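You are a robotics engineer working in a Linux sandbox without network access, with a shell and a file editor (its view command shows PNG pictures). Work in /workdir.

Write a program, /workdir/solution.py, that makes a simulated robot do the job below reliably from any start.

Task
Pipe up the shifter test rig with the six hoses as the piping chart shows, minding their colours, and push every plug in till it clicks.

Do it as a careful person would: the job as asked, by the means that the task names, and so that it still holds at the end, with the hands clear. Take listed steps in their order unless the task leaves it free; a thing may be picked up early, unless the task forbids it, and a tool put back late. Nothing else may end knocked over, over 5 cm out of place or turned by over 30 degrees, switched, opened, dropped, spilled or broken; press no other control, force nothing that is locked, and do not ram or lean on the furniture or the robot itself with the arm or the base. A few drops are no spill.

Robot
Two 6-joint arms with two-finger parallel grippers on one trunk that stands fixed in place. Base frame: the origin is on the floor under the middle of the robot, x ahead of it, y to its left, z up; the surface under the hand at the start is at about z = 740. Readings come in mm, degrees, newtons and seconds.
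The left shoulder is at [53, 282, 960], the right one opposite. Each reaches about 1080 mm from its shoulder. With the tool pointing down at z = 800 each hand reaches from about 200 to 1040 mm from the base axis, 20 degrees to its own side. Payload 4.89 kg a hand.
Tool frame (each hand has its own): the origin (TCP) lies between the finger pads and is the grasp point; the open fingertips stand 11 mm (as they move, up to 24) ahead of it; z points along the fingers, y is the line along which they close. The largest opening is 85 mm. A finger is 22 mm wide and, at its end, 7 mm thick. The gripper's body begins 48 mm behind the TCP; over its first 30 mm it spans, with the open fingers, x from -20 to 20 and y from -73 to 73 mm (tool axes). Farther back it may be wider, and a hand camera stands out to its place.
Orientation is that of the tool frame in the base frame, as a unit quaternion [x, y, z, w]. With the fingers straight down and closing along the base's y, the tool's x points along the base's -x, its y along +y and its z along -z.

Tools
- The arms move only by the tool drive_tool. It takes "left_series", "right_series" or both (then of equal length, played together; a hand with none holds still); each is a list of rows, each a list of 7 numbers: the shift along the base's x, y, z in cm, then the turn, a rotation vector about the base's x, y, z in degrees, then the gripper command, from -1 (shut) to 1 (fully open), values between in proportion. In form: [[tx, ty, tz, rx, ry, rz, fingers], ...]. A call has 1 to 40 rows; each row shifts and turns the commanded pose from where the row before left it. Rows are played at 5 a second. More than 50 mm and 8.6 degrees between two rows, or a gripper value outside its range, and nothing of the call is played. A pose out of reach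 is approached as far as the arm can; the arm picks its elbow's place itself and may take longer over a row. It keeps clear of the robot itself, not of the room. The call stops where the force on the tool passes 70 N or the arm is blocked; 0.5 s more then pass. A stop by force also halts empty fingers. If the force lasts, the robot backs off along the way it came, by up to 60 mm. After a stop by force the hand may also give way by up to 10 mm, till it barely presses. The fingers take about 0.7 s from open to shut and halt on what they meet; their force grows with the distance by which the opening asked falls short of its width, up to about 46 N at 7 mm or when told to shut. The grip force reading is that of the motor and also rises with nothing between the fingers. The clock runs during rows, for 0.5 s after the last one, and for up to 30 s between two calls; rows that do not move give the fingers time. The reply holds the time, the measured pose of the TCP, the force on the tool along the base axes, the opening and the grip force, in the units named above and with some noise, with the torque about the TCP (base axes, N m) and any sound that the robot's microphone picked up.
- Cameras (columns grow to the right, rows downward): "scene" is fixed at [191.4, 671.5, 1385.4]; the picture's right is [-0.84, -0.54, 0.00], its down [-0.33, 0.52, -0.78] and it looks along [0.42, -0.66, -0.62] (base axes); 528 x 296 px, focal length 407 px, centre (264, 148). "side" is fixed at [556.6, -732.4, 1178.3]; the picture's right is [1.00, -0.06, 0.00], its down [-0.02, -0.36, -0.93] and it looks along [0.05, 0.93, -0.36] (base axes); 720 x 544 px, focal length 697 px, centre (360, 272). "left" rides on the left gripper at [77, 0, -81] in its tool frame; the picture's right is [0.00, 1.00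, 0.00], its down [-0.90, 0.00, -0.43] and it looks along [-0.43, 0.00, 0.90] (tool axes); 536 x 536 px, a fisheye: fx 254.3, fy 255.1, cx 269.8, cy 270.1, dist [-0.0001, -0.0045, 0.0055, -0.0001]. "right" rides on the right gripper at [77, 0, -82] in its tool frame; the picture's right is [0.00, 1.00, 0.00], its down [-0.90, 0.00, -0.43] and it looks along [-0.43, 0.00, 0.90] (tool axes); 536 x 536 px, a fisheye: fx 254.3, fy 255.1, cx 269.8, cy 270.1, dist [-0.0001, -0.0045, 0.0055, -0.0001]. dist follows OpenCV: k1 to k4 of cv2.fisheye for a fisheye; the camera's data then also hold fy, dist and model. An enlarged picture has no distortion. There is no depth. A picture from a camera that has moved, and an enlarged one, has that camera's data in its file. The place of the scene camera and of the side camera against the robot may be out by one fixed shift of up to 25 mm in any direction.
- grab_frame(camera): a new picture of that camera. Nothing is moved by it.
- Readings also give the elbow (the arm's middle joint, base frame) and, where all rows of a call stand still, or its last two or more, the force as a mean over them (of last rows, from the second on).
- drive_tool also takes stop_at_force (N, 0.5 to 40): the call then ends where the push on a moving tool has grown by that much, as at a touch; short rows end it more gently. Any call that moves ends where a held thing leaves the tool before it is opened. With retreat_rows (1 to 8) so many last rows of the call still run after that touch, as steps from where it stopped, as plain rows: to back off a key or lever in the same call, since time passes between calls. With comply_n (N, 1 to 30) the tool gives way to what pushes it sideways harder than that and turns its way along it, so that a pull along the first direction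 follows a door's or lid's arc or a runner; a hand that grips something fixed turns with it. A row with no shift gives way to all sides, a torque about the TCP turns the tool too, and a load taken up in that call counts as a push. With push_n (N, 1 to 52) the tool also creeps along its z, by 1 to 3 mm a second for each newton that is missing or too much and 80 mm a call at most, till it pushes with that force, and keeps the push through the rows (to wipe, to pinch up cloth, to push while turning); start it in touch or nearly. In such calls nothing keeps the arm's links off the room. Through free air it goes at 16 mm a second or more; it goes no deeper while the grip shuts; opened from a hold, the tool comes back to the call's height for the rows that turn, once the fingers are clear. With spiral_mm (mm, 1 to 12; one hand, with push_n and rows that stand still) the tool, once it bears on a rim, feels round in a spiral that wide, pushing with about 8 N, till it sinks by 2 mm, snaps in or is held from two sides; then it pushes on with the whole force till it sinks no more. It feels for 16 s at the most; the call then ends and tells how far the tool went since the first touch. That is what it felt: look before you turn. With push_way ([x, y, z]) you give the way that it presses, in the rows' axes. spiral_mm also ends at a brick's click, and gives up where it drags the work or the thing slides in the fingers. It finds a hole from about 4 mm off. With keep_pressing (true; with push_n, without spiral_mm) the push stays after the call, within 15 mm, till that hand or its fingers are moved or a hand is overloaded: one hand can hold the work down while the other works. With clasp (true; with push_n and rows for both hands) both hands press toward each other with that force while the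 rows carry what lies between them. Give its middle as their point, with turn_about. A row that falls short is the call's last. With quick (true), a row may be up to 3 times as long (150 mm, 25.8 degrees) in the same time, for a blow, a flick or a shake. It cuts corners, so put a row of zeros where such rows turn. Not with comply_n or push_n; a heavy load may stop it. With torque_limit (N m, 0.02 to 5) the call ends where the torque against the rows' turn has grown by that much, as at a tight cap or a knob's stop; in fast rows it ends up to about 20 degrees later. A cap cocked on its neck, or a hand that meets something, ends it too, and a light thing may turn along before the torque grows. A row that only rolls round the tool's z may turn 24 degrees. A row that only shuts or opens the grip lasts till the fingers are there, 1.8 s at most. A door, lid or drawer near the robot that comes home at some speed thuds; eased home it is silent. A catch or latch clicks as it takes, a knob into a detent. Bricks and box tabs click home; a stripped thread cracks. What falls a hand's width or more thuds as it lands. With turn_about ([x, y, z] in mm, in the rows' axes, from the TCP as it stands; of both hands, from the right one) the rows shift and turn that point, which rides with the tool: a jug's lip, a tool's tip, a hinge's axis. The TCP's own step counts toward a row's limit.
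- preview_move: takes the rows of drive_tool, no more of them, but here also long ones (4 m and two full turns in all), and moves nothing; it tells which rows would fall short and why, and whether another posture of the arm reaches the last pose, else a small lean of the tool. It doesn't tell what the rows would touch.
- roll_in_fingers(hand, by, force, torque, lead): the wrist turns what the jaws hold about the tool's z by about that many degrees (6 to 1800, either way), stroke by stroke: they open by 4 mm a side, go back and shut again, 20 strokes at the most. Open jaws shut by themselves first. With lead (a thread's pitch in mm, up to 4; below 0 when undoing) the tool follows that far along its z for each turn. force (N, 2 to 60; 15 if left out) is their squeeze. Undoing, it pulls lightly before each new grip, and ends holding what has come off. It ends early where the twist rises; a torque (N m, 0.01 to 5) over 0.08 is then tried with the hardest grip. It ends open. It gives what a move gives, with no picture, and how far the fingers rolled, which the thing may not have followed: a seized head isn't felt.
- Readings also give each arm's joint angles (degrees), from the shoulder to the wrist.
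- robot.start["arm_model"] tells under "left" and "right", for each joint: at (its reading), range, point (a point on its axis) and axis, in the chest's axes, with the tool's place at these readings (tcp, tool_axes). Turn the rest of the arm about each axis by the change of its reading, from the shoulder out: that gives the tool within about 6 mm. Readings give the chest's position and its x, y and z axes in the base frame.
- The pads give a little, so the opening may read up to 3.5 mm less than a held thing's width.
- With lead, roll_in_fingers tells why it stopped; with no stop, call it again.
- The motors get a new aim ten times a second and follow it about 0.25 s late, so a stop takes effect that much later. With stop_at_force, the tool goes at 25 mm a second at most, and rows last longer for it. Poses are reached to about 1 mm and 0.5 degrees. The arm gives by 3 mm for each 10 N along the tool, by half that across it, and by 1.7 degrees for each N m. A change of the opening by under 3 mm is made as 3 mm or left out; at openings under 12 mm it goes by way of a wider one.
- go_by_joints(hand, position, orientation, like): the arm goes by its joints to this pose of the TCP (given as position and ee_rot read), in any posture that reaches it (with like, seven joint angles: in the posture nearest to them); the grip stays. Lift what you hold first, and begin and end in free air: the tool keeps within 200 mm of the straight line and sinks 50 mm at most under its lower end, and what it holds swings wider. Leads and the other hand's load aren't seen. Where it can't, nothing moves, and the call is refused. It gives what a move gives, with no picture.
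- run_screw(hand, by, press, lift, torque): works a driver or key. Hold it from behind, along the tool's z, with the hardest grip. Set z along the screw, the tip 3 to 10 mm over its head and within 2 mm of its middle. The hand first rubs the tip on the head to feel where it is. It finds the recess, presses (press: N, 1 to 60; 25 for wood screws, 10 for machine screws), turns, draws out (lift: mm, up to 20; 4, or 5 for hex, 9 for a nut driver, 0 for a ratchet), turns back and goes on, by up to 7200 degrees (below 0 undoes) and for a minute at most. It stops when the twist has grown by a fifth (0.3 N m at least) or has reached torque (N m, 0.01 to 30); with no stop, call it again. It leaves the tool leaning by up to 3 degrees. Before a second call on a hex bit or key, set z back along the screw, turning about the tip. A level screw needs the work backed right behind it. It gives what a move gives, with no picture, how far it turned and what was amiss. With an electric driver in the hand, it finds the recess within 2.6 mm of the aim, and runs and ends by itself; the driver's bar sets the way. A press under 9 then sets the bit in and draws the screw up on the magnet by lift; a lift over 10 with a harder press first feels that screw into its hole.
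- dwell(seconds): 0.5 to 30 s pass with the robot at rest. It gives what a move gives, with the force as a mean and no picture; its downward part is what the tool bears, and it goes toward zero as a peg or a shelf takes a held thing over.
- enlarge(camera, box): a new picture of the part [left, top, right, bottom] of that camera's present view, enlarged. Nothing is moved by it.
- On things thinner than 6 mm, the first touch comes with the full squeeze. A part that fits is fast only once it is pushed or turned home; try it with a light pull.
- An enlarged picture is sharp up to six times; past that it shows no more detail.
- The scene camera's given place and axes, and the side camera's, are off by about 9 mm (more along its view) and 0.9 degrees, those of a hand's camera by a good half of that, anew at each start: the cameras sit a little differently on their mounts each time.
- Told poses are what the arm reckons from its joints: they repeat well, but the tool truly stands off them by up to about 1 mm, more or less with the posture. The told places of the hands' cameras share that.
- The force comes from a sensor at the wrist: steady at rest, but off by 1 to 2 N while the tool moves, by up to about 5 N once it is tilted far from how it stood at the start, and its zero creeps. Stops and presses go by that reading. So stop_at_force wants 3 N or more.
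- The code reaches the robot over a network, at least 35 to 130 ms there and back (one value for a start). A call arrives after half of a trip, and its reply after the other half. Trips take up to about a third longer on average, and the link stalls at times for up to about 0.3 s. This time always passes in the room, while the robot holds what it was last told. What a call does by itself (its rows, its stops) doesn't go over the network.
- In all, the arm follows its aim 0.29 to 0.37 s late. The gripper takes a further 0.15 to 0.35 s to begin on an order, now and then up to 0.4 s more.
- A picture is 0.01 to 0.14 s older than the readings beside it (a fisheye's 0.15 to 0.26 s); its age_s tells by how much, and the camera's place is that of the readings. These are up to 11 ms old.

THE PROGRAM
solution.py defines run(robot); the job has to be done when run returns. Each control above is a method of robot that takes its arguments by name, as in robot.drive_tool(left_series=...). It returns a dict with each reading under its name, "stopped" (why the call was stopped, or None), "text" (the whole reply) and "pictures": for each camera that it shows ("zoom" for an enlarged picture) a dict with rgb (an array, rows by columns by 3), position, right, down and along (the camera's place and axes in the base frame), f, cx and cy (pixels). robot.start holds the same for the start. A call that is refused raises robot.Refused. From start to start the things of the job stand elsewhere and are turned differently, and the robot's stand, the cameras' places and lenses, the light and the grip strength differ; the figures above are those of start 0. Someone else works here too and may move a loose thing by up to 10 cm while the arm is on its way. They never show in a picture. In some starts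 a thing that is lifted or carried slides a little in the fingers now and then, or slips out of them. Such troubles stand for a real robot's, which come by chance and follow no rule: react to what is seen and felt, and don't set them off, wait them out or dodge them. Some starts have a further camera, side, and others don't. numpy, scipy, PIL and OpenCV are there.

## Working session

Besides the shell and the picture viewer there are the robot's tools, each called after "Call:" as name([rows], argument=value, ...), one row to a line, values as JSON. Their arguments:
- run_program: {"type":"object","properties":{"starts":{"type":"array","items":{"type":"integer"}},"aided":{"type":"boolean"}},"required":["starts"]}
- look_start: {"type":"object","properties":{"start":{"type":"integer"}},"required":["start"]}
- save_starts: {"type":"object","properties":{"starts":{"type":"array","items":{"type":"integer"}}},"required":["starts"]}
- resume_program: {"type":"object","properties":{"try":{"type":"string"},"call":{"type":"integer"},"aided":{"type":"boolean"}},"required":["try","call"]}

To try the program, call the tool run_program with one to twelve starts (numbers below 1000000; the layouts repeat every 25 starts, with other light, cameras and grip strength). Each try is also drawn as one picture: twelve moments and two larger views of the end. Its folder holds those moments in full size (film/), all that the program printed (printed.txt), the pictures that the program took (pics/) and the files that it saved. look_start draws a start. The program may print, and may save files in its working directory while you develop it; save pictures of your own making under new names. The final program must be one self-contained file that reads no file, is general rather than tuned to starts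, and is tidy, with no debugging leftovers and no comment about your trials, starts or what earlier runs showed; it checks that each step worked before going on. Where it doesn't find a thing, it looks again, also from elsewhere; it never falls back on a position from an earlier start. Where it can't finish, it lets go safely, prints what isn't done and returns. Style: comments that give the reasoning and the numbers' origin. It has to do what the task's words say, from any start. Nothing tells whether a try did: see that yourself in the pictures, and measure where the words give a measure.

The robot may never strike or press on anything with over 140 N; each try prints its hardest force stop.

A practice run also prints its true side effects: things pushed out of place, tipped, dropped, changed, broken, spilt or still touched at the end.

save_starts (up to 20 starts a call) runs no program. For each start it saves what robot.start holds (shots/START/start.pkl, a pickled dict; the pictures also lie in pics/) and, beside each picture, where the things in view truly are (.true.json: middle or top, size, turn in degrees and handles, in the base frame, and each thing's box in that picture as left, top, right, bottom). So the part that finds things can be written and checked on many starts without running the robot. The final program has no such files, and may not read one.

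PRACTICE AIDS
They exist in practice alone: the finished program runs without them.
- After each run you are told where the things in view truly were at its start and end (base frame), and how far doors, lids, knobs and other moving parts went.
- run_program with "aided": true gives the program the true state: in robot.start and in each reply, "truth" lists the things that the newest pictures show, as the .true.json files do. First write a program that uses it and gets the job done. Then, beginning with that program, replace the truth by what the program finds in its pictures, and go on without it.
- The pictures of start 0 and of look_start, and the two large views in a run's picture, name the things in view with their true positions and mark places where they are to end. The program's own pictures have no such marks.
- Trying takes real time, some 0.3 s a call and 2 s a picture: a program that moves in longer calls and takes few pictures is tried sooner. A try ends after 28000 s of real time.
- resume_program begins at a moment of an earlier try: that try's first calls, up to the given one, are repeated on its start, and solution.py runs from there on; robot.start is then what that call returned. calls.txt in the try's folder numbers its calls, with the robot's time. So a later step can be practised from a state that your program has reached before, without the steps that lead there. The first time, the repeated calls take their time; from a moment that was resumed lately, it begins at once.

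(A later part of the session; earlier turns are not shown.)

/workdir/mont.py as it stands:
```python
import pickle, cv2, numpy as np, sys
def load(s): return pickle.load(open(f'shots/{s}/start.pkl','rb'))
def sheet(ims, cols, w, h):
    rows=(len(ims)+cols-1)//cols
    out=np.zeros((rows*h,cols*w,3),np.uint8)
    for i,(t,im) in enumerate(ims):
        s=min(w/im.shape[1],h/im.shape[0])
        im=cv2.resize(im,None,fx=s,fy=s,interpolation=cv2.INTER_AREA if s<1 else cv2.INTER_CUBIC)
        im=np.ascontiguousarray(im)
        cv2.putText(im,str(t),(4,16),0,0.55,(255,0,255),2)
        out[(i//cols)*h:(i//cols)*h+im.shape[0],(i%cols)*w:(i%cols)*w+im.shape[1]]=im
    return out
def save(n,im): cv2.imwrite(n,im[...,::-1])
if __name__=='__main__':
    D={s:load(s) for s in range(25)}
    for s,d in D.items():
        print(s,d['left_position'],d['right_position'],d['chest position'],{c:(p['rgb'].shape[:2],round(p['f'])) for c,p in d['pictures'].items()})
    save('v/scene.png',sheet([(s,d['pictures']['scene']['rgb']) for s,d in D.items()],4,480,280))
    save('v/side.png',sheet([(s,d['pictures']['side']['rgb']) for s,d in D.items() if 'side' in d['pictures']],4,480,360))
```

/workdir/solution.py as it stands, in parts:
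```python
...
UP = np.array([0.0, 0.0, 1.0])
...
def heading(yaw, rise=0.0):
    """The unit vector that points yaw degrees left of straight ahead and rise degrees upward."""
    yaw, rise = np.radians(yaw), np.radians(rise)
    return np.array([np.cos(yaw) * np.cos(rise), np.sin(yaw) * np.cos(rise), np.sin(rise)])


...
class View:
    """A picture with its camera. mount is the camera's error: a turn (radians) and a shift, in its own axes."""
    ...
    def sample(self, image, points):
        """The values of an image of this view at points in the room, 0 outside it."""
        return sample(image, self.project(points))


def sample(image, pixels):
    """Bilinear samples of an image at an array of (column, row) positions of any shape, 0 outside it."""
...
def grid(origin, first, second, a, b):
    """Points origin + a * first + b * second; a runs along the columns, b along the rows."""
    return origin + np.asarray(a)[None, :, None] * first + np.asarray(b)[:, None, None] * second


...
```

View /workdir/v/a.png

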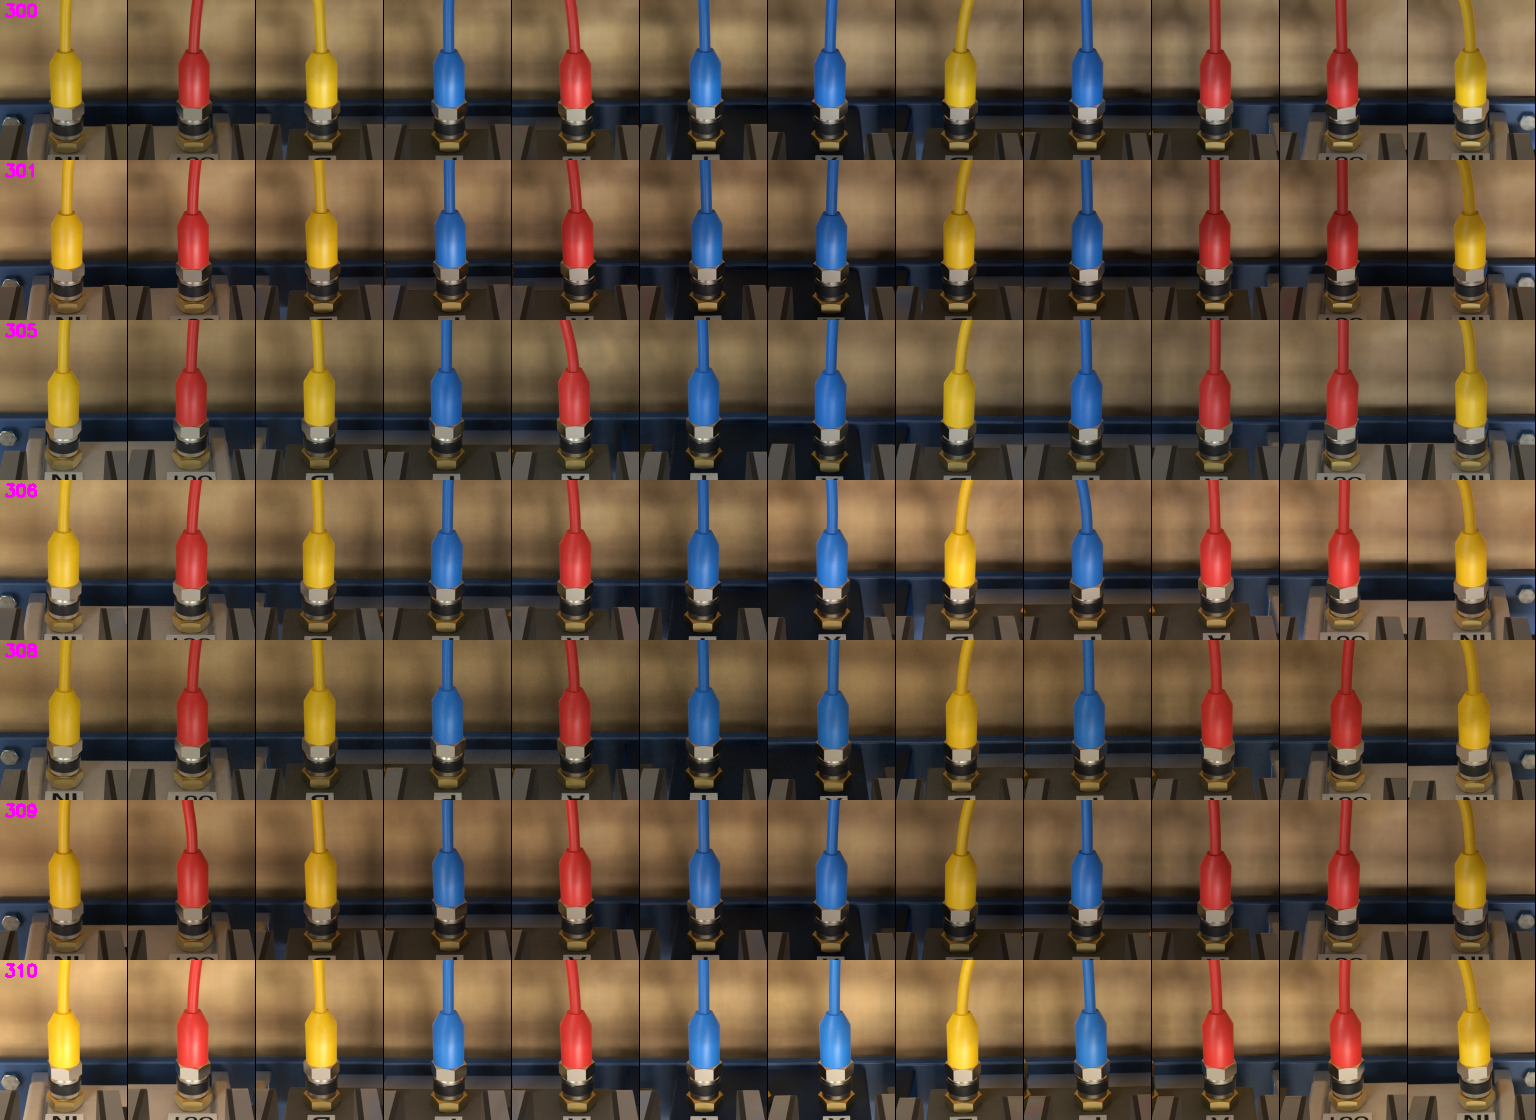

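Call:
run_program(starts=[402,403,404,407,411,412,413,414,415,416,417,418])

```text
start 402: the program ran to its end; ended at 990 s after 488 calls; force stops 0; side effects: none; picture: runs/035_start402/film.png
truly, at the start (base frame, mm): blue hose middle [651.0, 123.0, 743.0]; blue hose plug middle [751.0, 113.0, 747.0], turned -111.0 degrees; blue hose plug middle [732.0, 64.0, 747.0], turned -111.0 degrees; blue hose middle [594.0, -103.0, 743.0]; blue hose plug middle [693.0, -85.0, 747.0], turned -95.0 degrees; blue hose plug middle [689.0, -137.0, 747.0], turned -95.0 degrees; red hose middle [668.0, 263.0, 743.0]; red hose plug middle [765.0, 236.0, 747.0], turned -120.0 degrees; red hose plug middle [738.0, 192.0, 747.0], turned -120.0 degrees; red hose middle [561.0, 51.0, 743.0]; red hose plug middle [661.0, 39.0, 747.0], turned -112.0 degrees; red hose plug middle [642.0, -9.0, 747.0], turned -112.0 degrees; yellow hose middle [677.0, 367.0, 743.0]; yellow hose plug middle [772.0, 401.0, 747.0], turned -85.0 degrees; yellow hose plug middle [776.0, 349.0, 747.0], turned -85.0 degrees; yellow hose middle [709.0, -336.0, 743.0]
truly, at the end (base frame, mm): blue hose middle [681.0, 110.0, 768.0]; blue hose plug middle [775.0, 153.0, 785.0], turned -90.0 degrees; blue hose plug middle [775.0, 68.0, 785.0], turned -90.0 degrees; blue hose middle [682.0, -13.0, 766.0]; blue hose plug middle [775.0, 26.0, 785.0], turned -90.0 degrees; blue hose plug middle [775.0, -59.0, 785.0], turned -90.0 degrees; red hose middle [679.0, 218.0, 772.0]; red hose plug middle [775.0, 243.0, 785.0], turned -90.0 degrees; red hose plug middle [775.0, 193.0, 785.0], turned -90.0 degrees; red hose middle [683.0, -84.0, 769.0]; red hose plug middle [775.0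, -19.0, 785.0], turned -89.0 degrees; red hose plug middle [775.0, -149.0, 785.0], turned -90.0 degrees; yellow hose middle [691.0, 207.0, 772.0]; yellow hose plug middle [775.0, 303.0, 785.0], turned -89.0 degrees; yellow hose plug middle [775.0, 113.0, 785.0], turned -91.0 degrees; yellow hose middle [682.0, -153.0, 769.0]
All twelve plugs are home.

start 403: the program ran to its end; ended at 1010 s after 482 calls; force stops 0; side effects: none; picture: runs/035_start403/film.png
truly, at the start (base frame, mm): blue hose middle [607.0, 115.0, 743.0]; blue hose plug middle [708.0, 116.0, 747.0], turned -104.0 degrees; blue hose plug middle [696.0, 66.0, 747.0], turned -104.0 degrees; blue hose middle [539.0, -184.0, 743.0]; blue hose plug middle [619.0, -123.0, 747.0], turned -68.0 degrees; blue hose plug middle [639.0, -171.0, 747.0], turned -68.0 degrees; red hose middle [604.0, 189.0, 743.0]; red hose plug middle [702.0, 211.0, 747.0], turned -92.0 degrees; red hose plug middle [700.0, 159.0, 747.0], turned -92.0 degrees; red hose middle [596.0, -30.0, 743.0]; red hose plug middle [697.0, -31.0, 747.0], turned -105.0 degrees; red hose plug middle [683.0, -81.0, 747.0], turned -105.0 degrees; yellow hose middle [539.0, 317.0, 743.0]; yellow hose plug middle [640.0, 320.0, 747.0], turned -103.0 degrees; yellow hose plug middle [628.0, 269.0, 747.0], turned -103.0 degrees; yellow hose middle [591.0, -330.0, 743.0]
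truly, at the end (base frame, mm): blue hose middle [631.0, 63.0, 766.0]; blue hose plug middle [725.0, 103.0, 785.0], turned -91.0 degrees; blue hose plug middle [725.0, 18.0, 785.0], turned -90.0 degrees; blue hose middle [631.0, -65.0, 766.0]; blue hose plug middle [725.0, -24.0, 785.0], turned -90.0 degrees; blue hose plug middle [725.0, -109.0, 785.0], turned -90.0 degrees; red hose middle [630.0, 164.0, 770.0]; red hose plug middle [725.0, 194.0, 785.0], turned -92.0 degrees; red hose plug middle [725.0, 143.0, 785.0], turned -90.0 degrees; red hose middle [633.0, -134.0, 769.0]; red hose plug middle [725.0, -69.0, 785.0], turned -89.0 degrees; red hose plug middle [725.0, -199.0, 785.0], turned -90.0 degrees; yellow hose middle [642.0, 156.0, 771.0]; yellow hose plug middle [725.0, 253.0, 785.0], turned -90.0 degrees; yellow hose plug middle [725.0, 63.0, 785.0], turned -91.0 degrees; yellow hose middle [632.0, -201.0, 769.0]
All twelve plugs are home.

start 404: the program ran to its end; ended at 981 s after 477 calls; force stops 0; side effects: none; picture: runs/035_start404/film.png
truly, at the start (base frame, mm): blue hose middle [585.0, 60.0, 743.0]; blue hose plug middle [681.0, 90.0, 747.0], turned -87.0 degrees; blue hose plug middle [683.0, 38.0, 747.0], turned -87.0 degrees; blue hose middle [468.0, -81.0, 744.0]; blue hose plug middle [566.0, -59.0, 748.0], turned -93.0 degrees; blue hose plug middle [564.0, -111.0, 747.0], turned -93.0 degrees; red hose middle [486.0, 134.0, 743.0]; red hose plug middle [581.0, 167.0, 747.0], turned -86.0 degrees; red hose plug middle [585.0, 115.0, 747.0], turned -86.0 degrees; red hose middle [595.0, -47.0, 743.0]; red hose plug middle [690.0, -15.0, 747.0], turned -86.0 degrees; red hose plug middle [694.0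, -67.0, 747.0], turned -86.0 degrees; yellow hose middle [610.0, 223.0, 743.0]; yellow hose plug middle [704.0, 260.0, 747.0], turned -84.0 degrees; yellow hose plug middle [710.0, 208.0, 747.0], turned -84.0 degrees; yellow hose middle [550.0, -344.0, 743.0]
truly, at the end (base frame, mm): blue hose middle [631.0, 62.0, 767.0]; blue hose plug middle [725.0, 103.0, 785.0], turned -90.0 degrees; blue hose plug middle [725.0, 18.0, 785.0], turned -91.0 degrees; blue hose middle [631.0, -65.0, 766.0]; blue hose plug middle [725.0, -24.0, 785.0], turned -90.0 degrees; blue hose plug middle [725.0, -109.0, 785.0], turned -90.0 degrees; red hose middle [629.0, 169.0, 771.0]; red hose plug middle [725.0, 194.0, 785.0], turned -92.0 degrees; red hose plug middle [725.0, 143.0, 785.0], turned -90.0 degrees; red hose middle [633.0, -134.0, 769.0]; red hose plug middle [725.0, -69.0, 785.0], turned -89.0 degrees; red hose plug middle [725.0, -199.0, 785.0], turned -90.0 degrees; yellow hose middle [642.0, 156.0, 771.0]; yellow hose plug middle [725.0, 253.0, 785.0], turned -90.0 degrees; yellow hose plug middle [725.0, 63.0, 785.0], turned -91.0 degrees; yellow hose middle [632.0, -202.0, 771.0]
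All twelve plugs are home.

start 407: the program ran to its end; ended at 1073 s after 501 calls; force stops 0; side effects: none; picture: runs/035_start407/film.png
truly, at the start (base frame, mm): blue hose middle [633.0, 36.0, 743.0]; blue hose plug middle [703.0, 109.0, 747.0], turned -59.0 degrees; blue hose plug middle [729.0, 65.0, 747.0], turned -58.0 degrees; blue hose middle [529.0, -132.0, 745.0]; blue hose plug middle [618.0, -86.0, 747.0], turned -77.0 degrees; blue hose plug middle [627.0, -127.0, 748.0], turned -70.0 degrees; red hose middle [613.0, 196.0, 743.0]; red hose plug middle [705.0, 238.0, 747.0], turned -81.0 degrees; red hose plug middle [714.0, 186.0, 747.0], turned -81.0 degrees; red hose middle [555.0, -43.0, 745.0]; red hose plug middle [633.0, 21.0, 748.0], turned -65.0 degrees; red hose plug middle [655.0, -28.0, 747.0], turned -67.0 degrees; yellow hose middle [620.0, 353.0, 743.0]; yellow hose plug middle [715.0, 388.0, 747.0], turned -85.0 degrees; yellow hose plug middle [719.0, 336.0, 747.0], turned -85.0 degrees; yellow hose middle [589.0, -198.0, 746.0]
truly, at the end (base frame, mm): blue hose middle [631.0, 112.0, 767.0]; blue hose plug middle [725.0, 153.0, 785.0], turned -90.0 degrees; blue hose plug middle [725.0, 68.0, 785.0], turned -90.0 degrees; blue hose middle [631.0, -15.0, 767.0]; blue hose plug middle [725.0, 26.0, 785.0], turned -90.0 degrees; blue hose plug middle [725.0, -59.0, 785.0], turned -90.0 degrees; red hose middle [630.0, 213.0, 771.0]; red hose plug middle [725.0, 243.0, 785.0], turned -90.0 degrees; red hose plug middle [725.0, 193.0, 785.0], turned -90.0 degrees; red hose middle [634.0, -81.0, 768.0]; red hose plug middle [725.0, -19.0, 785.0], turned -89.0 degrees; red hose plug middle [725.0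, -149.0, 785.0], turned -90.0 degrees; yellow hose middle [641.0, 206.0, 771.0]; yellow hose plug middle [725.0, 303.0, 785.0], turned -90.0 degrees; yellow hose plug middle [725.0, 113.0, 785.0], turned -91.0 degrees; yellow hose middle [631.0, -153.0, 777.0]
All twelve plugs are home.

start 411: the program ran to its end; ended at 1003 s after 499 calls; force stops 0; side effects: none; picture: runs/035_start411/film.png
truly, at the start (base frame, mm): blue hose middle [564.0, 122.0, 743.0]; blue hose plug middle [657.0, 160.0, 747.0], turned -83.0 degrees; blue hose plug middle [664.0, 109.0, 747.0], turned -83.0 degrees; blue hose middle [523.0, -34.0, 745.0]; blue hose plug middle [623.0, -17.0, 748.0], turned -93.0 degrees; blue hose plug middle [616.0, -69.0, 747.0], turned -95.0 degrees; red hose middle [614.0, 220.0, 743.0]; red hose plug middle [704.0, 266.0, 747.0], turned -78.0 degrees; red hose plug middle [715.0, 215.0, 747.0], turned -78.0 degrees; red hose middle [619.0, -12.0, 743.0]; red hose plug middle [716.0, 16.0, 747.0], turned -89.0 degrees; red hose plug middle [717.0, -36.0, 747.0], turned -89.0 degrees; yellow hose middle [578.0, 460.0, 743.0]; yellow hose plug middle [671.0, 419.0, 747.0], turned -129.0 degrees; yellow hose plug middle [638.0, 379.0, 747.0], turned -129.0 degrees; yellow hose middle [518.0, -120.0, 743.0]
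truly, at the end (base frame, mm): blue hose middle [631.0, 159.0, 768.0]; blue hose plug middle [725.0, 203.0, 785.0], turned -90.0 degrees; blue hose plug middle [725.0, 118.0, 785.0], turned -90.0 degrees; blue hose middle [631.0, 35.0, 767.0]; blue hose plug middle [725.0, 76.0, 785.0], turned -90.0 degrees; blue hose plug middle [725.0, -9.0, 785.0], turned -90.0 degrees; red hose middle [629.0, 265.0, 773.0]; red hose plug middle [725.0, 293.0, 785.0], turned -89.0 degrees; red hose plug middle [725.0, 243.0, 785.0], turned -89.0 degrees; red hose middle [633.0, -34.0, 769.0]; red hose plug middle [725.0, 31.0, 785.0], turned -89.0 degrees; red hose plug middle [725.0, -99.0, 785.0], turned -90.0 degrees; yellow hose middle [641.0, 256.0, 773.0]; yellow hose plug middle [725.0, 353.0, 785.0], turned -89.0 degrees; yellow hose plug middle [725.0, 163.0, 785.0], turned -91.0 degrees; yellow hose middle [632.0, -101.0, 770.0]
All twelve plugs are home.

start 412: the program ran to its end; ended at 950 s after 471 calls; force stops 0; side effects: none; picture: runs/035_start412/film.png
truly, at the start (base frame, mm): blue hose middle [694.0, 21.0, 743.0]; blue hose plug middle [778.0, 76.0, 747.0], turned -72.0 degrees; blue hose plug middle [794.0, 27.0, 747.0], turned -72.0 degrees; blue hose middle [709.0, -150.0, 745.0]; blue hose plug middle [808.0, -166.0, 748.0], turned -109.0 degrees; blue hose plug middle [795.0, -195.0, 747.0], turned -103.0 degrees; red hose middle [596.0, 170.0, 743.0]; red hose plug middle [695.0, 187.0, 747.0], turned -95.0 degrees; red hose plug middle [690.0, 135.0, 747.0], turned -95.0 degrees; red hose middle [739.0, -119.0, 746.0]; red hose plug middle [798.0, -41.0, 748.0], turned -52.0 degrees; red hose plug middle [830.0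, -73.0, 748.0], turned -51.0 degrees; yellow hose middle [735.0, 365.0, 743.0]; yellow hose plug middle [829.0, 328.0, 747.0], turned -126.0 degrees; yellow hose plug middle [798.0, 286.0, 747.0], turned -126.0 degrees; yellow hose middle [702.0, -331.0, 743.0]
truly, at the end (base frame, mm): blue hose middle [731.0, 60.0, 768.0]; blue hose plug middle [825.0, 103.0, 785.0], turned -90.0 degrees; blue hose plug middle [825.0, 18.0, 785.0], turned -90.0 degrees; blue hose middle [732.0, -64.0, 766.0]; blue hose plug middle [825.0, -24.0, 785.0], turned -90.0 degrees; blue hose plug middle [825.0, -109.0, 785.0], turned -90.0 degrees; red hose middle [729.0, 169.0, 772.0]; red hose plug middle [825.0, 194.0, 785.0], turned -91.0 degrees; red hose plug middle [825.0, 143.0, 785.0], turned -90.0 degrees; red hose middle [733.0, -133.0, 769.0]; red hose plug middle [825.0, -69.0, 785.0], turned -90.0 degrees; red hose plug middle [825.0, -199.0, 785.0], turned -90.0 degrees; yellow hose middle [741.0, 157.0, 772.0]; yellow hose plug middle [825.0, 253.0, 785.0], turned -90.0 degrees; yellow hose plug middle [825.0, 64.0, 785.0], turned -91.0 degrees; yellow hose middle [732.0, -201.0, 770.0]
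All twelve plugs are home.

start 413: the program ran to its end; ended at 962 s after 480 calls; force stops 0; side effects: none; picture: runs/035_start413/film.png
truly, at the start (base frame, mm): blue hose middle [606.0, 79.0, 743.0]; blue hose plug middle [706.0, 66.0, 747.0], turned -113.0 degrees; blue hose plug middle [686.0, 18.0, 747.0], turned -113.0 degrees; blue hose middle [497.0, -139.0, 743.0]; blue hose plug middle [596.0, -121.0, 747.0], turned -94.0 degrees; blue hose plug middle [592.0, -172.0, 747.0], turned -94.0 degrees; red hose middle [600.0, 232.0, 743.0]; red hose plug middle [700.0, 231.0, 747.0], turned -105.0 degrees; red hose plug middle [687.0, 181.0, 747.0], turned -105.0 degrees; red hose middle [590.0, -82.0, 743.0]; red hose plug middle [672.0, -32.0, 747.0], turned -64.0 degrees; red hose plug middle [694.0, -79.0, 747.0], turned -64.0 degrees; yellow hose middle [598.0, 349.0, 743.0]; yellow hose plug middle [699.0, 346.0, 747.0], turned -107.0 degrees; yellow hose plug middle [684.0, 296.0, 747.0], turned -107.0 degrees; yellow hose middle [474.0, -222.0, 743.0]
truly, at the end (base frame, mm): blue hose middle [631.0, 62.0, 768.0]; blue hose plug middle [725.0, 103.0, 785.0], turned -90.0 degrees; blue hose plug middle [725.0, 18.0, 785.0], turned -90.0 degrees; blue hose middle [631.0, -65.0, 766.0]; blue hose plug middle [725.0, -24.0, 785.0], turned -90.0 degrees; blue hose plug middle [725.0, -109.0, 785.0], turned -90.0 degrees; red hose middle [629.0, 169.0, 773.0]; red hose plug middle [725.0, 193.0, 785.0], turned -91.0 degrees; red hose plug middle [725.0, 143.0, 785.0], turned -90.0 degrees; red hose middle [634.0, -128.0, 769.0]; red hose plug middle [725.0, -69.0, 785.0], turned -89.0 degrees; red hose plug middle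 [725.0, -199.0, 785.0], turned -90.0 degrees; yellow hose middle [641.0, 156.0, 773.0]; yellow hose plug middle [725.0, 253.0, 785.0], turned -90.0 degrees; yellow hose plug middle [725.0, 63.0, 785.0], turned -91.0 degrees; yellow hose middle [632.0, -203.0, 771.0]
All twelve plugs are home.

start 414: the program ran to its end; ended at 996 s after 480 calls; force stops 0; side effects: none; picture: runs/035_start414/film.png
truly, at the start (base frame, mm): blue hose middle [514.0, 25.0, 743.0]; blue hose plug middle [607.0, 64.0, 747.0], turned -82.0 degrees; blue hose plug middle [614.0, 13.0, 747.0], turned -82.0 degrees; blue hose middle [512.0, -154.0, 743.0]; blue hose plug middle [610.0, -137.0, 747.0], turned -94.0 degrees; blue hose plug middle [609.0, -174.0, 747.0], turned -88.0 degrees; red hose middle [563.0, 181.0, 743.0]; red hose plug middle [665.0, 176.0, 747.0], turned -107.0 degrees; red hose plug middle [648.0, 127.0, 747.0], turned -107.0 degrees; red hose middle [577.0, -89.0, 743.0]; red hose plug middle [666.0, -41.0, 747.0], turned -76.0 degrees; red hose plug middle [678.0, -91.0, 747.0], turned -76.0 degrees; yellow hose middle [548.0, 261.0, 743.0]; yellow hose plug middle [646.0, 277.0, 747.0], turned -96.0 degrees; yellow hose plug middle [644.0, 225.0, 747.0], turned -97.0 degrees; yellow hose middle [556.0, -227.0, 743.0]
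truly, at the end (base frame, mm): blue hose middle [631.0, 61.0, 768.0]; blue hose plug middle [725.0, 103.0, 785.0], turned -90.0 degrees; blue hose plug middle [725.0, 18.0, 785.0], turned -90.0 degrees; blue hose middle [631.0, -62.0, 769.0]; blue hose plug middle [725.0, -24.0, 785.0], turned -90.0 degrees; blue hose plug middle [725.0, -109.0, 785.0], turned -90.0 degrees; red hose middle [629.0, 169.0, 773.0]; red hose plug middle [725.0, 193.0, 785.0], turned -90.0 degrees; red hose plug middle [725.0, 143.0, 785.0], turned -90.0 degrees; red hose middle [633.0, -133.0, 770.0]; red hose plug middle [725.0, -69.0, 785.0], turned -89.0 degrees; red hose plug middle [725.0, -199.0, 785.0], turned -90.0 degrees; yellow hose middle [641.0, 156.0, 773.0]; yellow hose plug middle [725.0, 253.0, 785.0], turned -89.0 degrees; yellow hose plug middle [725.0, 63.0, 785.0], turned -91.0 degrees; yellow hose middle [632.0, -203.0, 771.0]
All twelve plugs are home.

start 415: the program ran to its end; ended at 1933 s after 930 calls; force stops 0; side effects: none; picture: runs/035_start415/film.png
truly, at the start (base frame, mm): blue hose middle [602.0, 87.0, 743.0]; blue hose plug middle [701.0, 105.0, 747.0], turned -95.0 degrees; blue hose plug middle [696.0, 53.0, 747.0], turned -95.0 degrees; blue hose middle [547.0, -137.0, 743.0]; blue hose plug middle [645.0, -144.0, 747.0], turned -109.0 degrees; blue hose plug middle [635.0, -189.0, 747.0], turned -108.0 degrees; red hose middle [583.0, 238.0, 751.0]; red hose plug middle [680.0, 213.0, 747.0], turned -121.0 degrees; red hose plug middle [653.0, 169.0, 747.0], turned -121.0 degrees; red hose middle [551.0, -94.0, 746.0]; red hose plug middle [637.0, -51.0, 747.0], turned -77.0 degrees; red hose plug middle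 [648.0, -76.0, 748.0], turned -67.0 degrees; yellow hose middle [506.0, 210.0, 743.0]; yellow hose plug middle [572.0, 285.0, 747.0], turned -56.0 degrees; yellow hose plug middle [601.0, 242.0, 747.0], turned -56.0 degrees; yellow hose middle [506.0, -248.0, 743.0]
truly, at the end (base frame, mm): blue hose middle [631.0, 62.0, 768.0]; blue hose plug middle [725.0, 103.0, 785.0], turned -90.0 degrees; blue hose plug middle [725.0, 18.0, 785.0], turned -90.0 degrees; blue hose middle [631.0, -63.0, 767.0]; blue hose plug middle [725.0, -24.0, 785.0], turned -90.0 degrees; blue hose plug middle [725.0, -109.0, 785.0], turned -91.0 degrees; red hose middle [630.0, 163.0, 778.0]; red hose plug middle [725.0, 193.0, 785.0], turned -89.0 degrees; red hose plug middle [725.0, 143.0, 785.0], turned -90.0 degrees; red hose middle [665.0, -160.0, 813.0]; red hose plug middle [725.0, -198.0, 785.0], turned 88.0 degrees; red hose plug middle [725.0, -69.0, 785.0], turned 91.0 degrees; yellow hose middle [641.0, 156.0, 773.0]; yellow hose plug middle [725.0, 253.0, 785.0], turned -90.0 degrees; yellow hose plug middle [725.0, 63.0, 785.0], turned -91.0 degrees; yellow hose middle [633.0, -200.0, 766.0]
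All twelve plugs are home.

start 416: the program ran to its end; ended at 1026 s after 497 calls; force stops 0; side effects: none; picture: runs/035_start416/film.png
truly, at the start (base frame, mm): blue hose middle [586.0, 78.0, 746.0]; blue hose plug middle [684.0, 69.0, 748.0], turned -111.0 degrees; blue hose plug middle [672.0, 24.0, 747.0], turned -108.0 degrees; blue hose middle [503.0, -148.0, 743.0]; blue hose plug middle [603.0, -135.0, 747.0], turned -98.0 degrees; blue hose plug middle [596.0, -186.0, 747.0], turned -98.0 degrees; red hose middle [589.0, 149.0, 746.0]; red hose plug middle [674.0, 204.0, 747.0], turned -71.0 degrees; red hose plug middle [689.0, 156.0, 747.0], turned -72.0 degrees; red hose middle [577.0, -47.0, 743.0]; red hose plug middle [673.0, -17.0, 747.0], turned -88.0 degrees; red hose plug middle [675.0, -69.0, 747.0], turned -88.0 degrees; yellow hose middle [650.0, 376.0, 743.0]; yellow hose plug middle [746.0, 347.0, 747.0], turned -122.0 degrees; yellow hose plug middle [719.0, 303.0, 747.0], turned -122.0 degrees; yellow hose middle [502.0, -275.0, 743.0]
truly, at the end (base frame, mm): blue hose middle [631.0, 60.0, 769.0]; blue hose plug middle [725.0, 103.0, 785.0], turned -90.0 degrees; blue hose plug middle [725.0, 18.0, 785.0], turned -90.0 degrees; blue hose middle [631.0, -65.0, 767.0]; blue hose plug middle [725.0, -24.0, 785.0], turned -90.0 degrees; blue hose plug middle [725.0, -109.0, 785.0], turned -90.0 degrees; red hose middle [629.0, 167.0, 776.0]; red hose plug middle [725.0, 143.0, 785.0], turned 90.0 degrees; red hose plug middle [725.0, 193.0, 785.0], turned 89.0 degrees; red hose middle [633.0, -134.0, 770.0]; red hose plug middle [725.0, -69.0, 785.0], turned -90.0 degrees; red hose plug middle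 [725.0, -199.0, 785.0], turned -90.0 degrees; yellow hose middle [641.0, 156.0, 772.0]; yellow hose plug middle [725.0, 253.0, 785.0], turned -90.0 degrees; yellow hose plug middle [725.0, 63.0, 785.0], turned -90.0 degrees; yellow hose middle [632.0, -203.0, 770.0]
All twelve plugs are home.

start 417: the program ran to its end; ended at 1030 s after 495 calls; force stops 0; side effects: none; picture: runs/035_start417/film.png
truly, at the start (base frame, mm): blue hose middle [724.0, 18.0, 743.0]; blue hose plug middle [824.0, 29.0, 747.0], turned -98.0 degrees; blue hose plug middle [817.0, -22.0, 747.0], turned -98.0 degrees; blue hose middle [672.0, -182.0, 743.0]; blue hose plug middle [772.0, -195.0, 747.0], turned -112.0 degrees; blue hose plug middle [753.0, -243.0, 747.0], turned -112.0 degrees; red hose middle [699.0, 116.0, 743.0]; red hose plug middle [788.0, 163.0, 747.0], turned -77.0 degrees; red hose plug middle [799.0, 113.0, 747.0], turned -77.0 degrees; red hose middle [594.0, -84.0, 743.0]; red hose plug middle [692.0, -61.0, 747.0], turned -92.0 degrees; red hose plug middle [690.0, -113.0, 747.0], turned -92.0 degrees; yellow hose middle [598.0, 223.0, 743.0]; yellow hose plug middle [697.0, 244.0, 747.0], turned -93.0 degrees; yellow hose plug middle [694.0, 192.0, 747.0], turned -93.0 degrees; yellow hose middle [661.0, -375.0, 743.0]
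truly, at the end (base frame, mm): blue hose middle [731.0, 11.0, 768.0]; blue hose plug middle [825.0, 53.0, 785.0], turned -89.0 degrees; blue hose plug middle [825.0, -32.0, 785.0], turned -90.0 degrees; blue hose middle [732.0, -114.0, 766.0]; blue hose plug middle [825.0, -74.0, 785.0], turned -90.0 degrees; blue hose plug middle [825.0, -159.0, 785.0], turned -91.0 degrees; red hose middle [729.0, 115.0, 772.0]; red hose plug middle [825.0, 143.0, 785.0], turned -89.0 degrees; red hose plug middle [825.0, 93.0, 785.0], turned -89.0 degrees; red hose middle [733.0, -184.0, 769.0]; red hose plug middle [825.0, -119.0, 785.0], turned -90.0 degrees; red hose plug middle [826.0, -249.0, 785.0], turned -90.0 degrees; yellow hose middle [741.0, 106.0, 772.0]; yellow hose plug middle [825.0, 203.0, 785.0], turned -89.0 degrees; yellow hose plug middle [825.0, 14.0, 785.0], turned -91.0 degrees; yellow hose middle [732.0, -252.0, 770.0]
All twelve plugs are home.

start 418: the program ran to its end; ended at 989 s after 487 calls; force stops 0; side effects: none; picture: runs/035_start418/film.png
truly, at the start (base frame, mm): blue hose middle [640.0, 30.0, 743.0]; blue hose plug middle [739.0, 54.0, 747.0], turned -92.0 degrees; blue hose plug middle [737.0, 2.0, 747.0], turned -92.0 degrees; blue hose middle [656.0, -290.0, 743.0]; blue hose plug middle [743.0, -248.0, 747.0], turned -71.0 degrees; blue hose plug middle [760.0, -298.0, 747.0], turned -71.0 degrees; red hose middle [668.0, 142.0, 747.0]; red hose plug middle [767.0, 151.0, 747.0], turned -100.0 degrees; red hose plug middle [758.0, 100.0, 747.0], turned -100.0 degrees; red hose middle [619.0, -146.0, 743.0]; red hose plug middle [719.0, -134.0, 747.0], turned -98.0 degrees; red hose plug middle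 [711.0, -186.0, 747.0], turned -98.0 degrees; yellow hose middle [583.0, 107.0, 743.0]; yellow hose plug middle [663.0, 168.0, 748.0], turned -67.0 degrees; yellow hose plug middle [683.0, 121.0, 747.0], turned -67.0 degrees; yellow hose middle [566.0, -343.0, 743.0]
truly, at the end (base frame, mm): blue hose middle [681.0, -41.0, 769.0]; blue hose plug middle [775.0, 3.0, 785.0], turned -90.0 degrees; blue hose plug middle [775.0, -82.0, 785.0], turned -90.0 degrees; blue hose middle [682.0, -155.0, 769.0]; blue hose plug middle [775.0, -124.0, 785.0], turned -90.0 degrees; blue hose plug middle [775.0, -209.0, 785.0], turned -91.0 degrees; red hose middle [681.0, 65.0, 773.0]; red hose plug middle [775.0, 93.0, 785.0], turned -91.0 degrees; red hose plug middle [775.0, 43.0, 785.0], turned -90.0 degrees; red hose middle [683.0, -232.0, 772.0]; red hose plug middle [775.0, -169.0, 785.0], turned -89.0 degrees; red hose plug middle [775.0, -299.0, 785.0], turned -91.0 degrees; yellow hose middle [691.0, 56.0, 772.0]; yellow hose plug middle [775.0, 153.0, 785.0], turned -90.0 degrees; yellow hose plug middle [775.0, -37.0, 785.0], turned -91.0 degrees; yellow hose middle [681.0, -301.0, 773.0]
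All twelve plugs are home.
```

View /workdir/runs/035_start415/film.png

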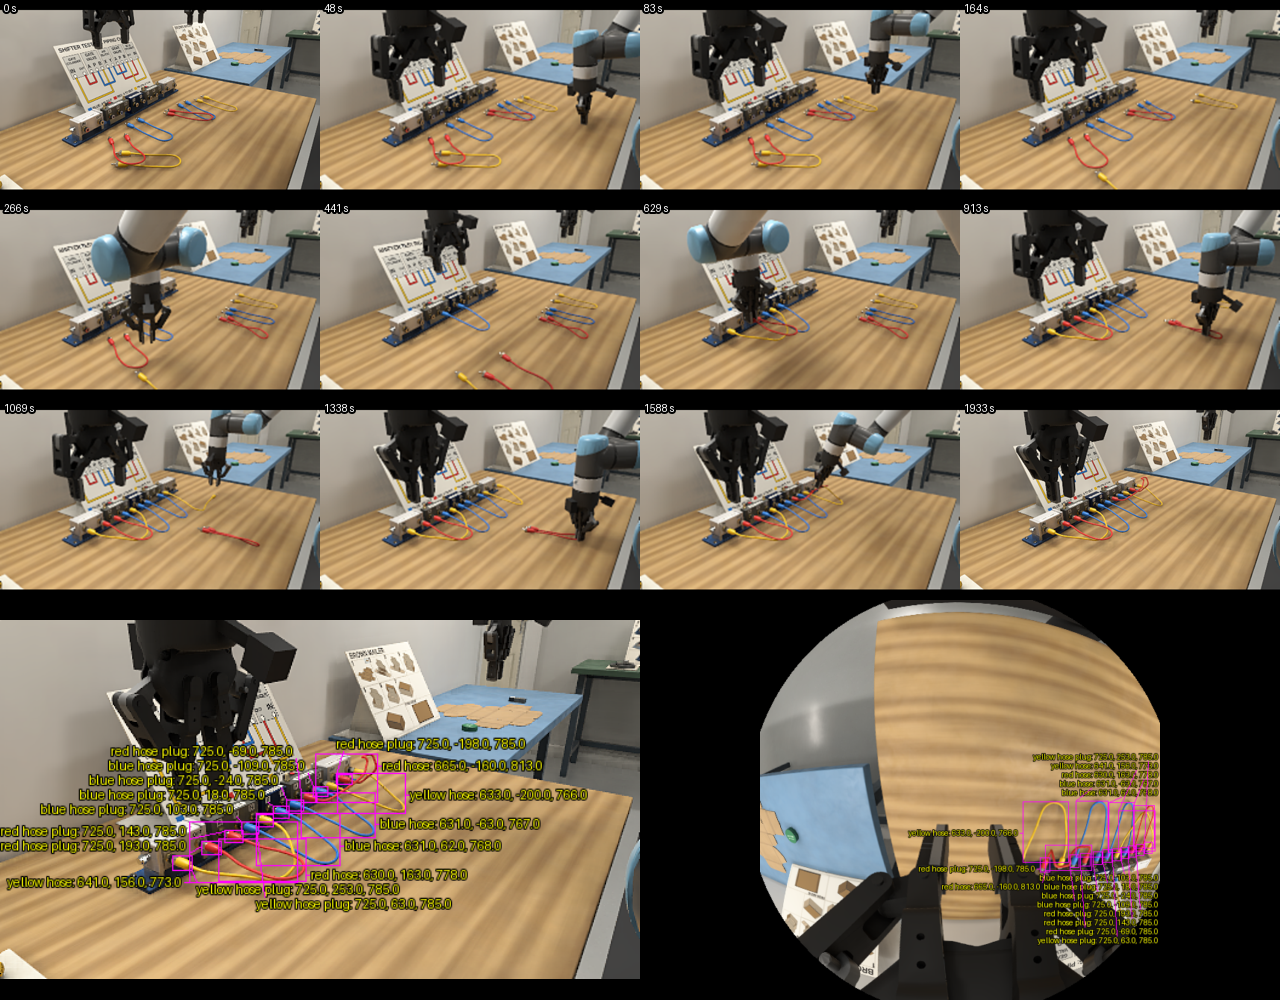

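```bash
cd /workdir; cp solution.py v/final_run035.py; cat > wide.py <<'P'
from mont import *
import glob,os
run=glob.glob('runs/'+sys.argv[1])[0]; lo,hi=int(sys.argv[2]),int(sys.argv[3]); kind=sys.argv[4]; cols=int(sys.argv[5]); w=int(sys.argv[6])
n=lambda f:int(os.path.basename(f).split('_')[0])
F=[f for f in sorted(glob.glob(run+'/pics/*.png'),key=n) if lo<=n(f)<=hi and (kind=='all' or (kind=='zoom')==('zoom' in f))]
print(len(F),[n(f) for f in F])
crop=lambda f,im: im if 'zoom' in f else im[20:400,60:480]
save('v/b.png',sheet([(os.path.basename(f)[:-4],crop(f,cv2.imread(f)[...,::-1])) for f in F],cols,w,int(w*.92)))
P
python3 wide.py 035_start415 0 2000 wide 10 190
```

```text
123 [0, 0, 0, 0, 53, 57, 61, 66, 78, 82, 87, 98, 102, 107, 117, 121, 124, 129, 139, 142, 147, 157, 159, 164, 174, 177, 181, 209, 236, 264, 292, 318, 346, 373, 398, 401, 404, 406, 410, 413, 415, 418, 421, 423, 426, 429, 431, 435, 438, 440, 443, 446, 448, 451, 454, 457, 460, 463, 467, 477, 480, 483, 485, 488, 491, 493, 496, 500, 504, 510, 514, 524, 550, 612, 614, 618, 624, 626, 628, 638, 640, 644, 653, 657, 664, 666, 670, 679, 681, 685, 695, 697, 701, 711, 715, 721, 725, 735, 737, 741, 751, 777, 825, 829, 835, 839, 851, 853, 857, 863, 865, 869, 881, 892, 895, 898, 902, 905, 909, 915, 919, 922, 943]
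```

View /workdir/v/b.png

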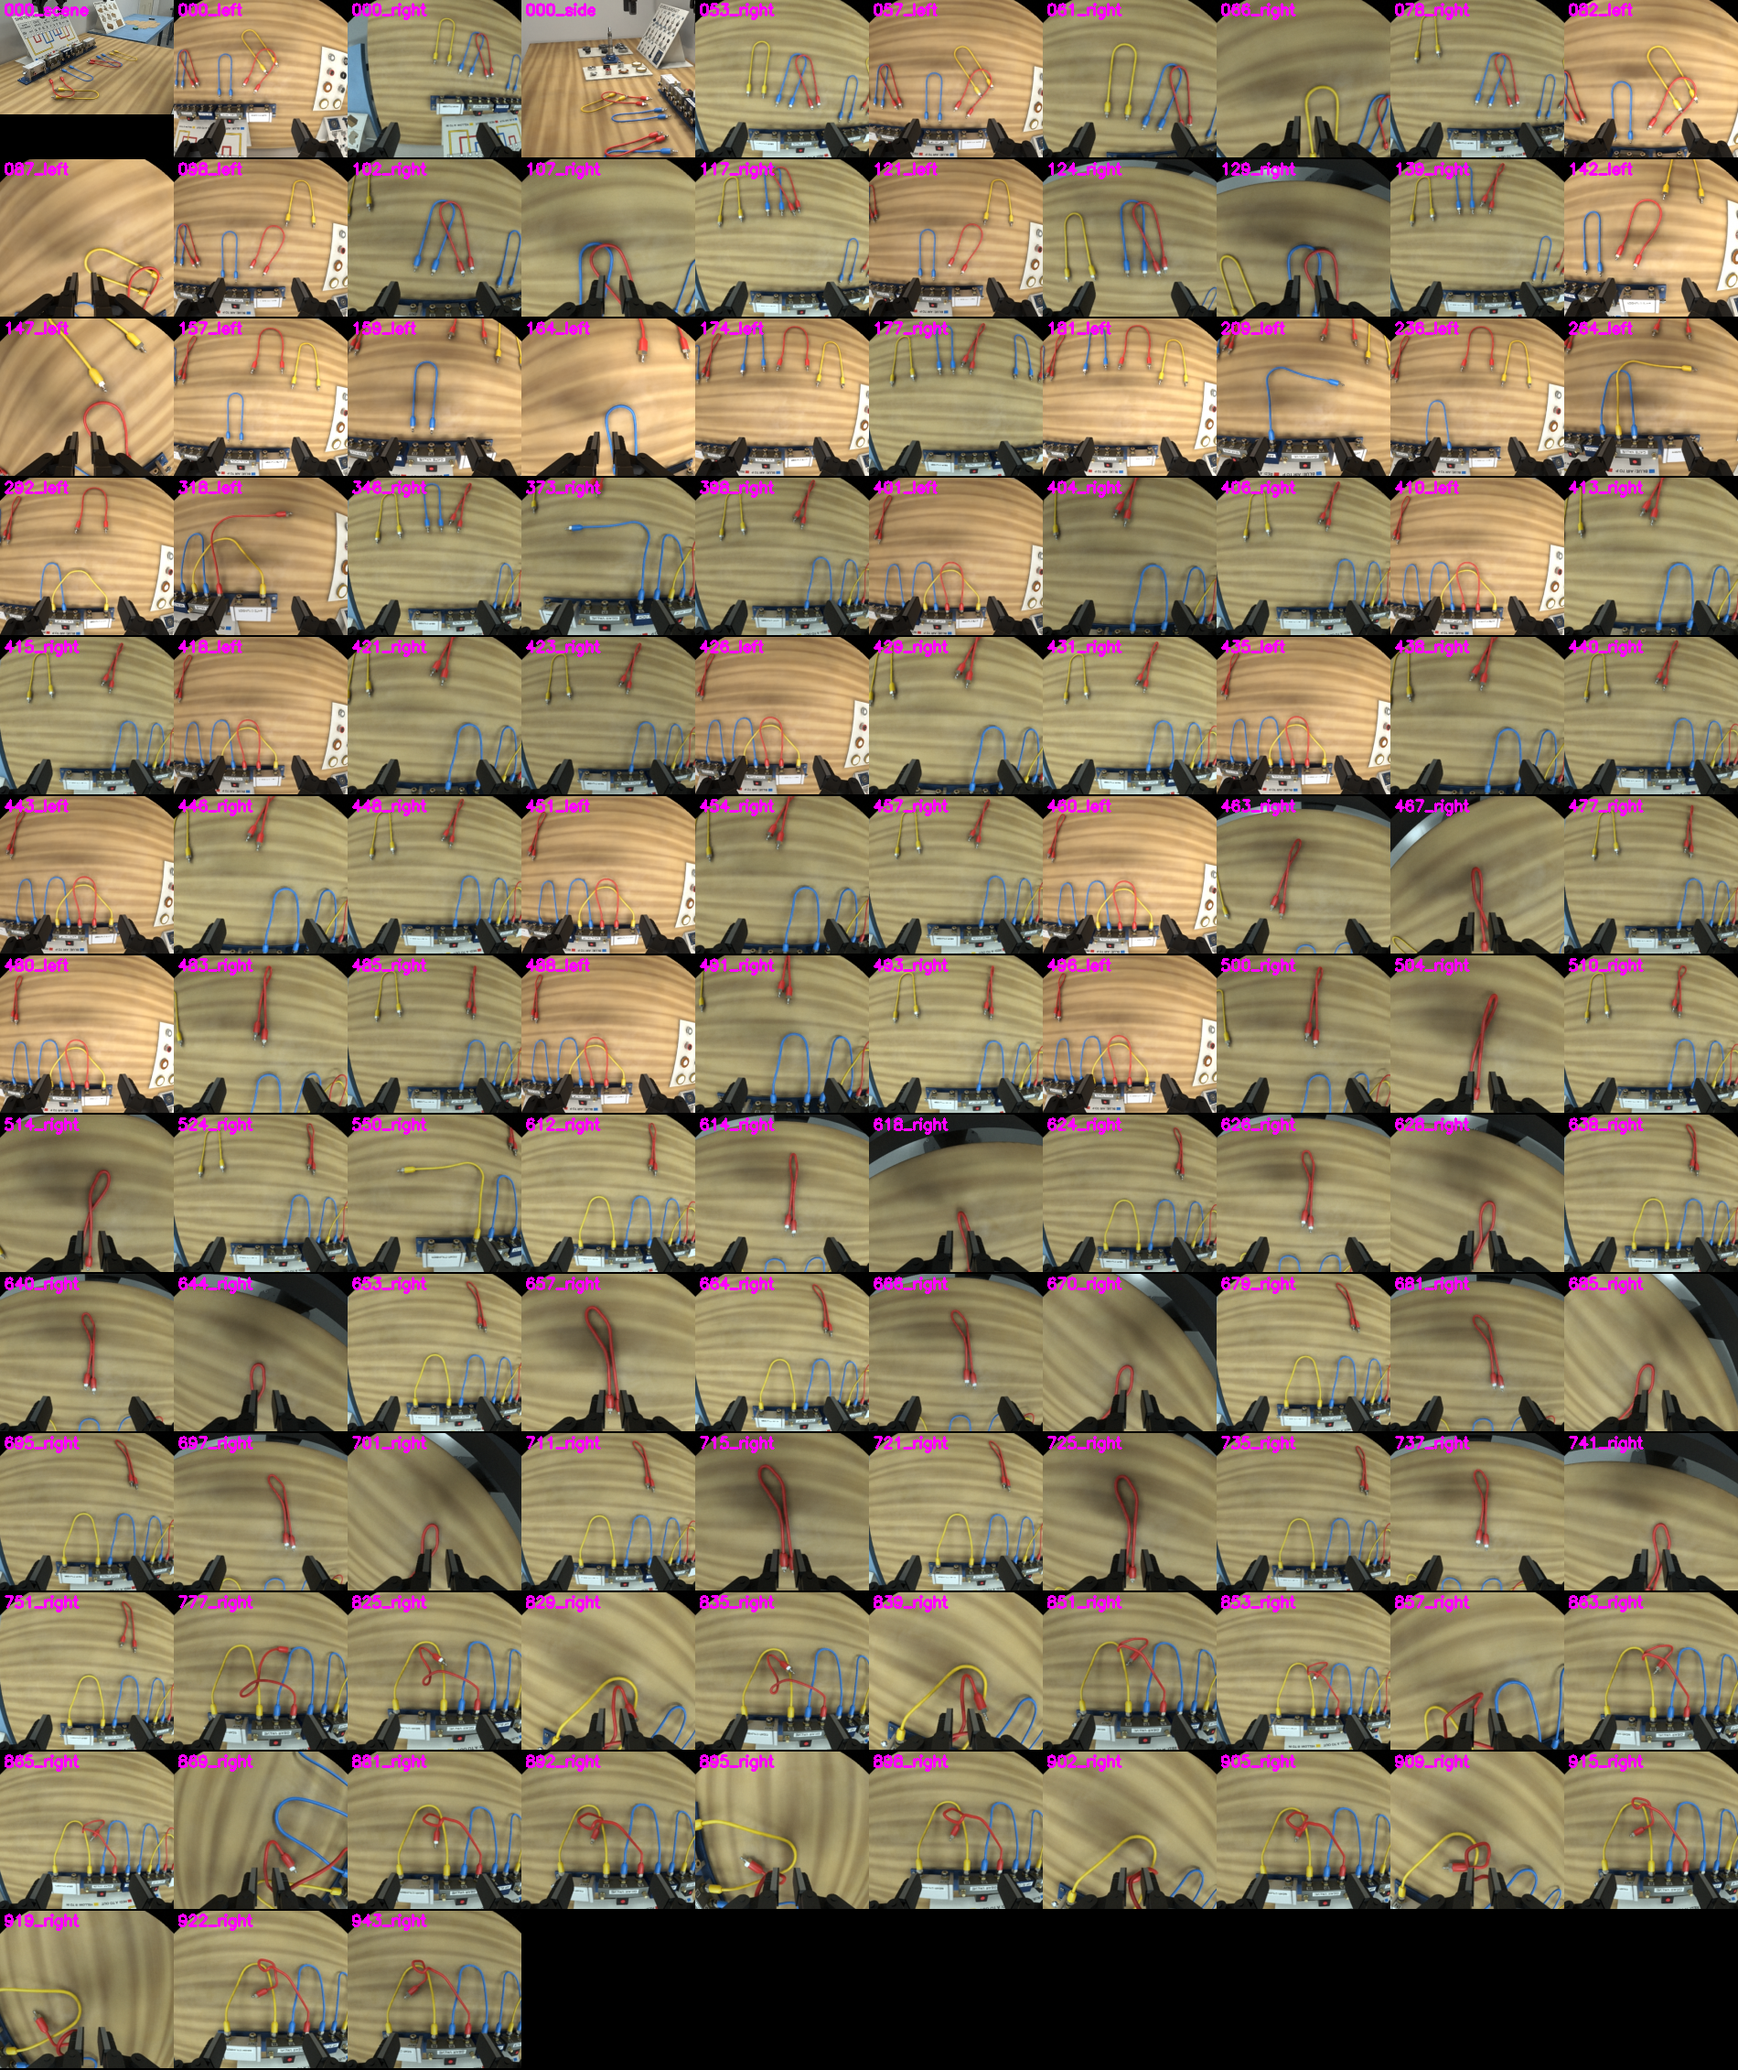

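```bash
cd /workdir; cat > t33.py <<'P'
from mont import *
from solution import View,grid,heading,UP
import json,glob
def pic(run,n):
    f=glob.glob(f'runs/{run}/pics/{n:03d}_*.png')[0][:-4]
    p=json.load(open(f+'.json')); p['rgb']=cv2.imread(f+'.png')[...,::-1].copy(); return p
def top(run,n,cx,cy,hx=130,hy=100,s=0.5):
    v=View(pic(run,n)); P=grid(np.array([cx,cy,745.]),-heading(90),-heading(0),np.arange(-hy,hy,s),np.arange(-hx,hx,s))
    return np.clip(v.sample(v.rgb,P)*1.25,0,255).astype(np.uint8)
if __name__=='__main__':
    r='035_start415'
    L=[(102,590,-110),(124,400,-170),(129,380,-170),(139,400,-90),(463,400,-90),(483,400,-90),(614,400,-70),(626,400,-70),(640,400,-70),(666,400,-70),(697,400,-70),(737,400,-70)]
    save('v/b.png',sheet([(n,top(r,n,x,y)) for n,x,y in L],6,300,390))
P
python3 t33.py; sed -n 95,135p runs/035_start415/calls.txt | tr '\n' ';'
```

```text
95 204.9 s drive_tool;96 205.0 s grab_frame;97 207.8 s drive_tool;98 210.5 s drive_tool;99 210.6 s grab_frame;100 214.0 s drive_tool;101 215.4 s drive_tool;102 216.9 s drive_tool;103 216.9 s grab_frame;104 217.8 s drive_tool;105 219.7 s drive_tool;106 222.0 s drive_tool;107 223.6 s drive_tool;108 249.5 s drive_tool;109 251.0 s drive_tool;110 252.3 s drive_tool;111 255.3 s drive_tool;112 255.4 s grab_frame;113 258.7 s drive_tool;114 261.5 s drive_tool;115 261.6 s grab_frame;116 265.6 s drive_tool;117 267.1 s drive_tool;118 268.6 s drive_tool;119 268.6 s grab_frame;120 269.5 s drive_tool;121 271.4 s drive_tool;122 273.5 s drive_tool;123 275.1 s drive_tool;124 287.7 s drive_tool;125 289.2 s drive_tool;126 290.4 s drive_tool;127 293.5 s drive_tool;128 293.6 s grab_frame;129 296.9 s drive_tool;130 296.9 s grab_frame;131 300.5 s drive_tool;132 301.9 s drive_tool;133 303.4 s drive_tool;134 303.5 s grab_frame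;135 304.4 s drive_tool;
```

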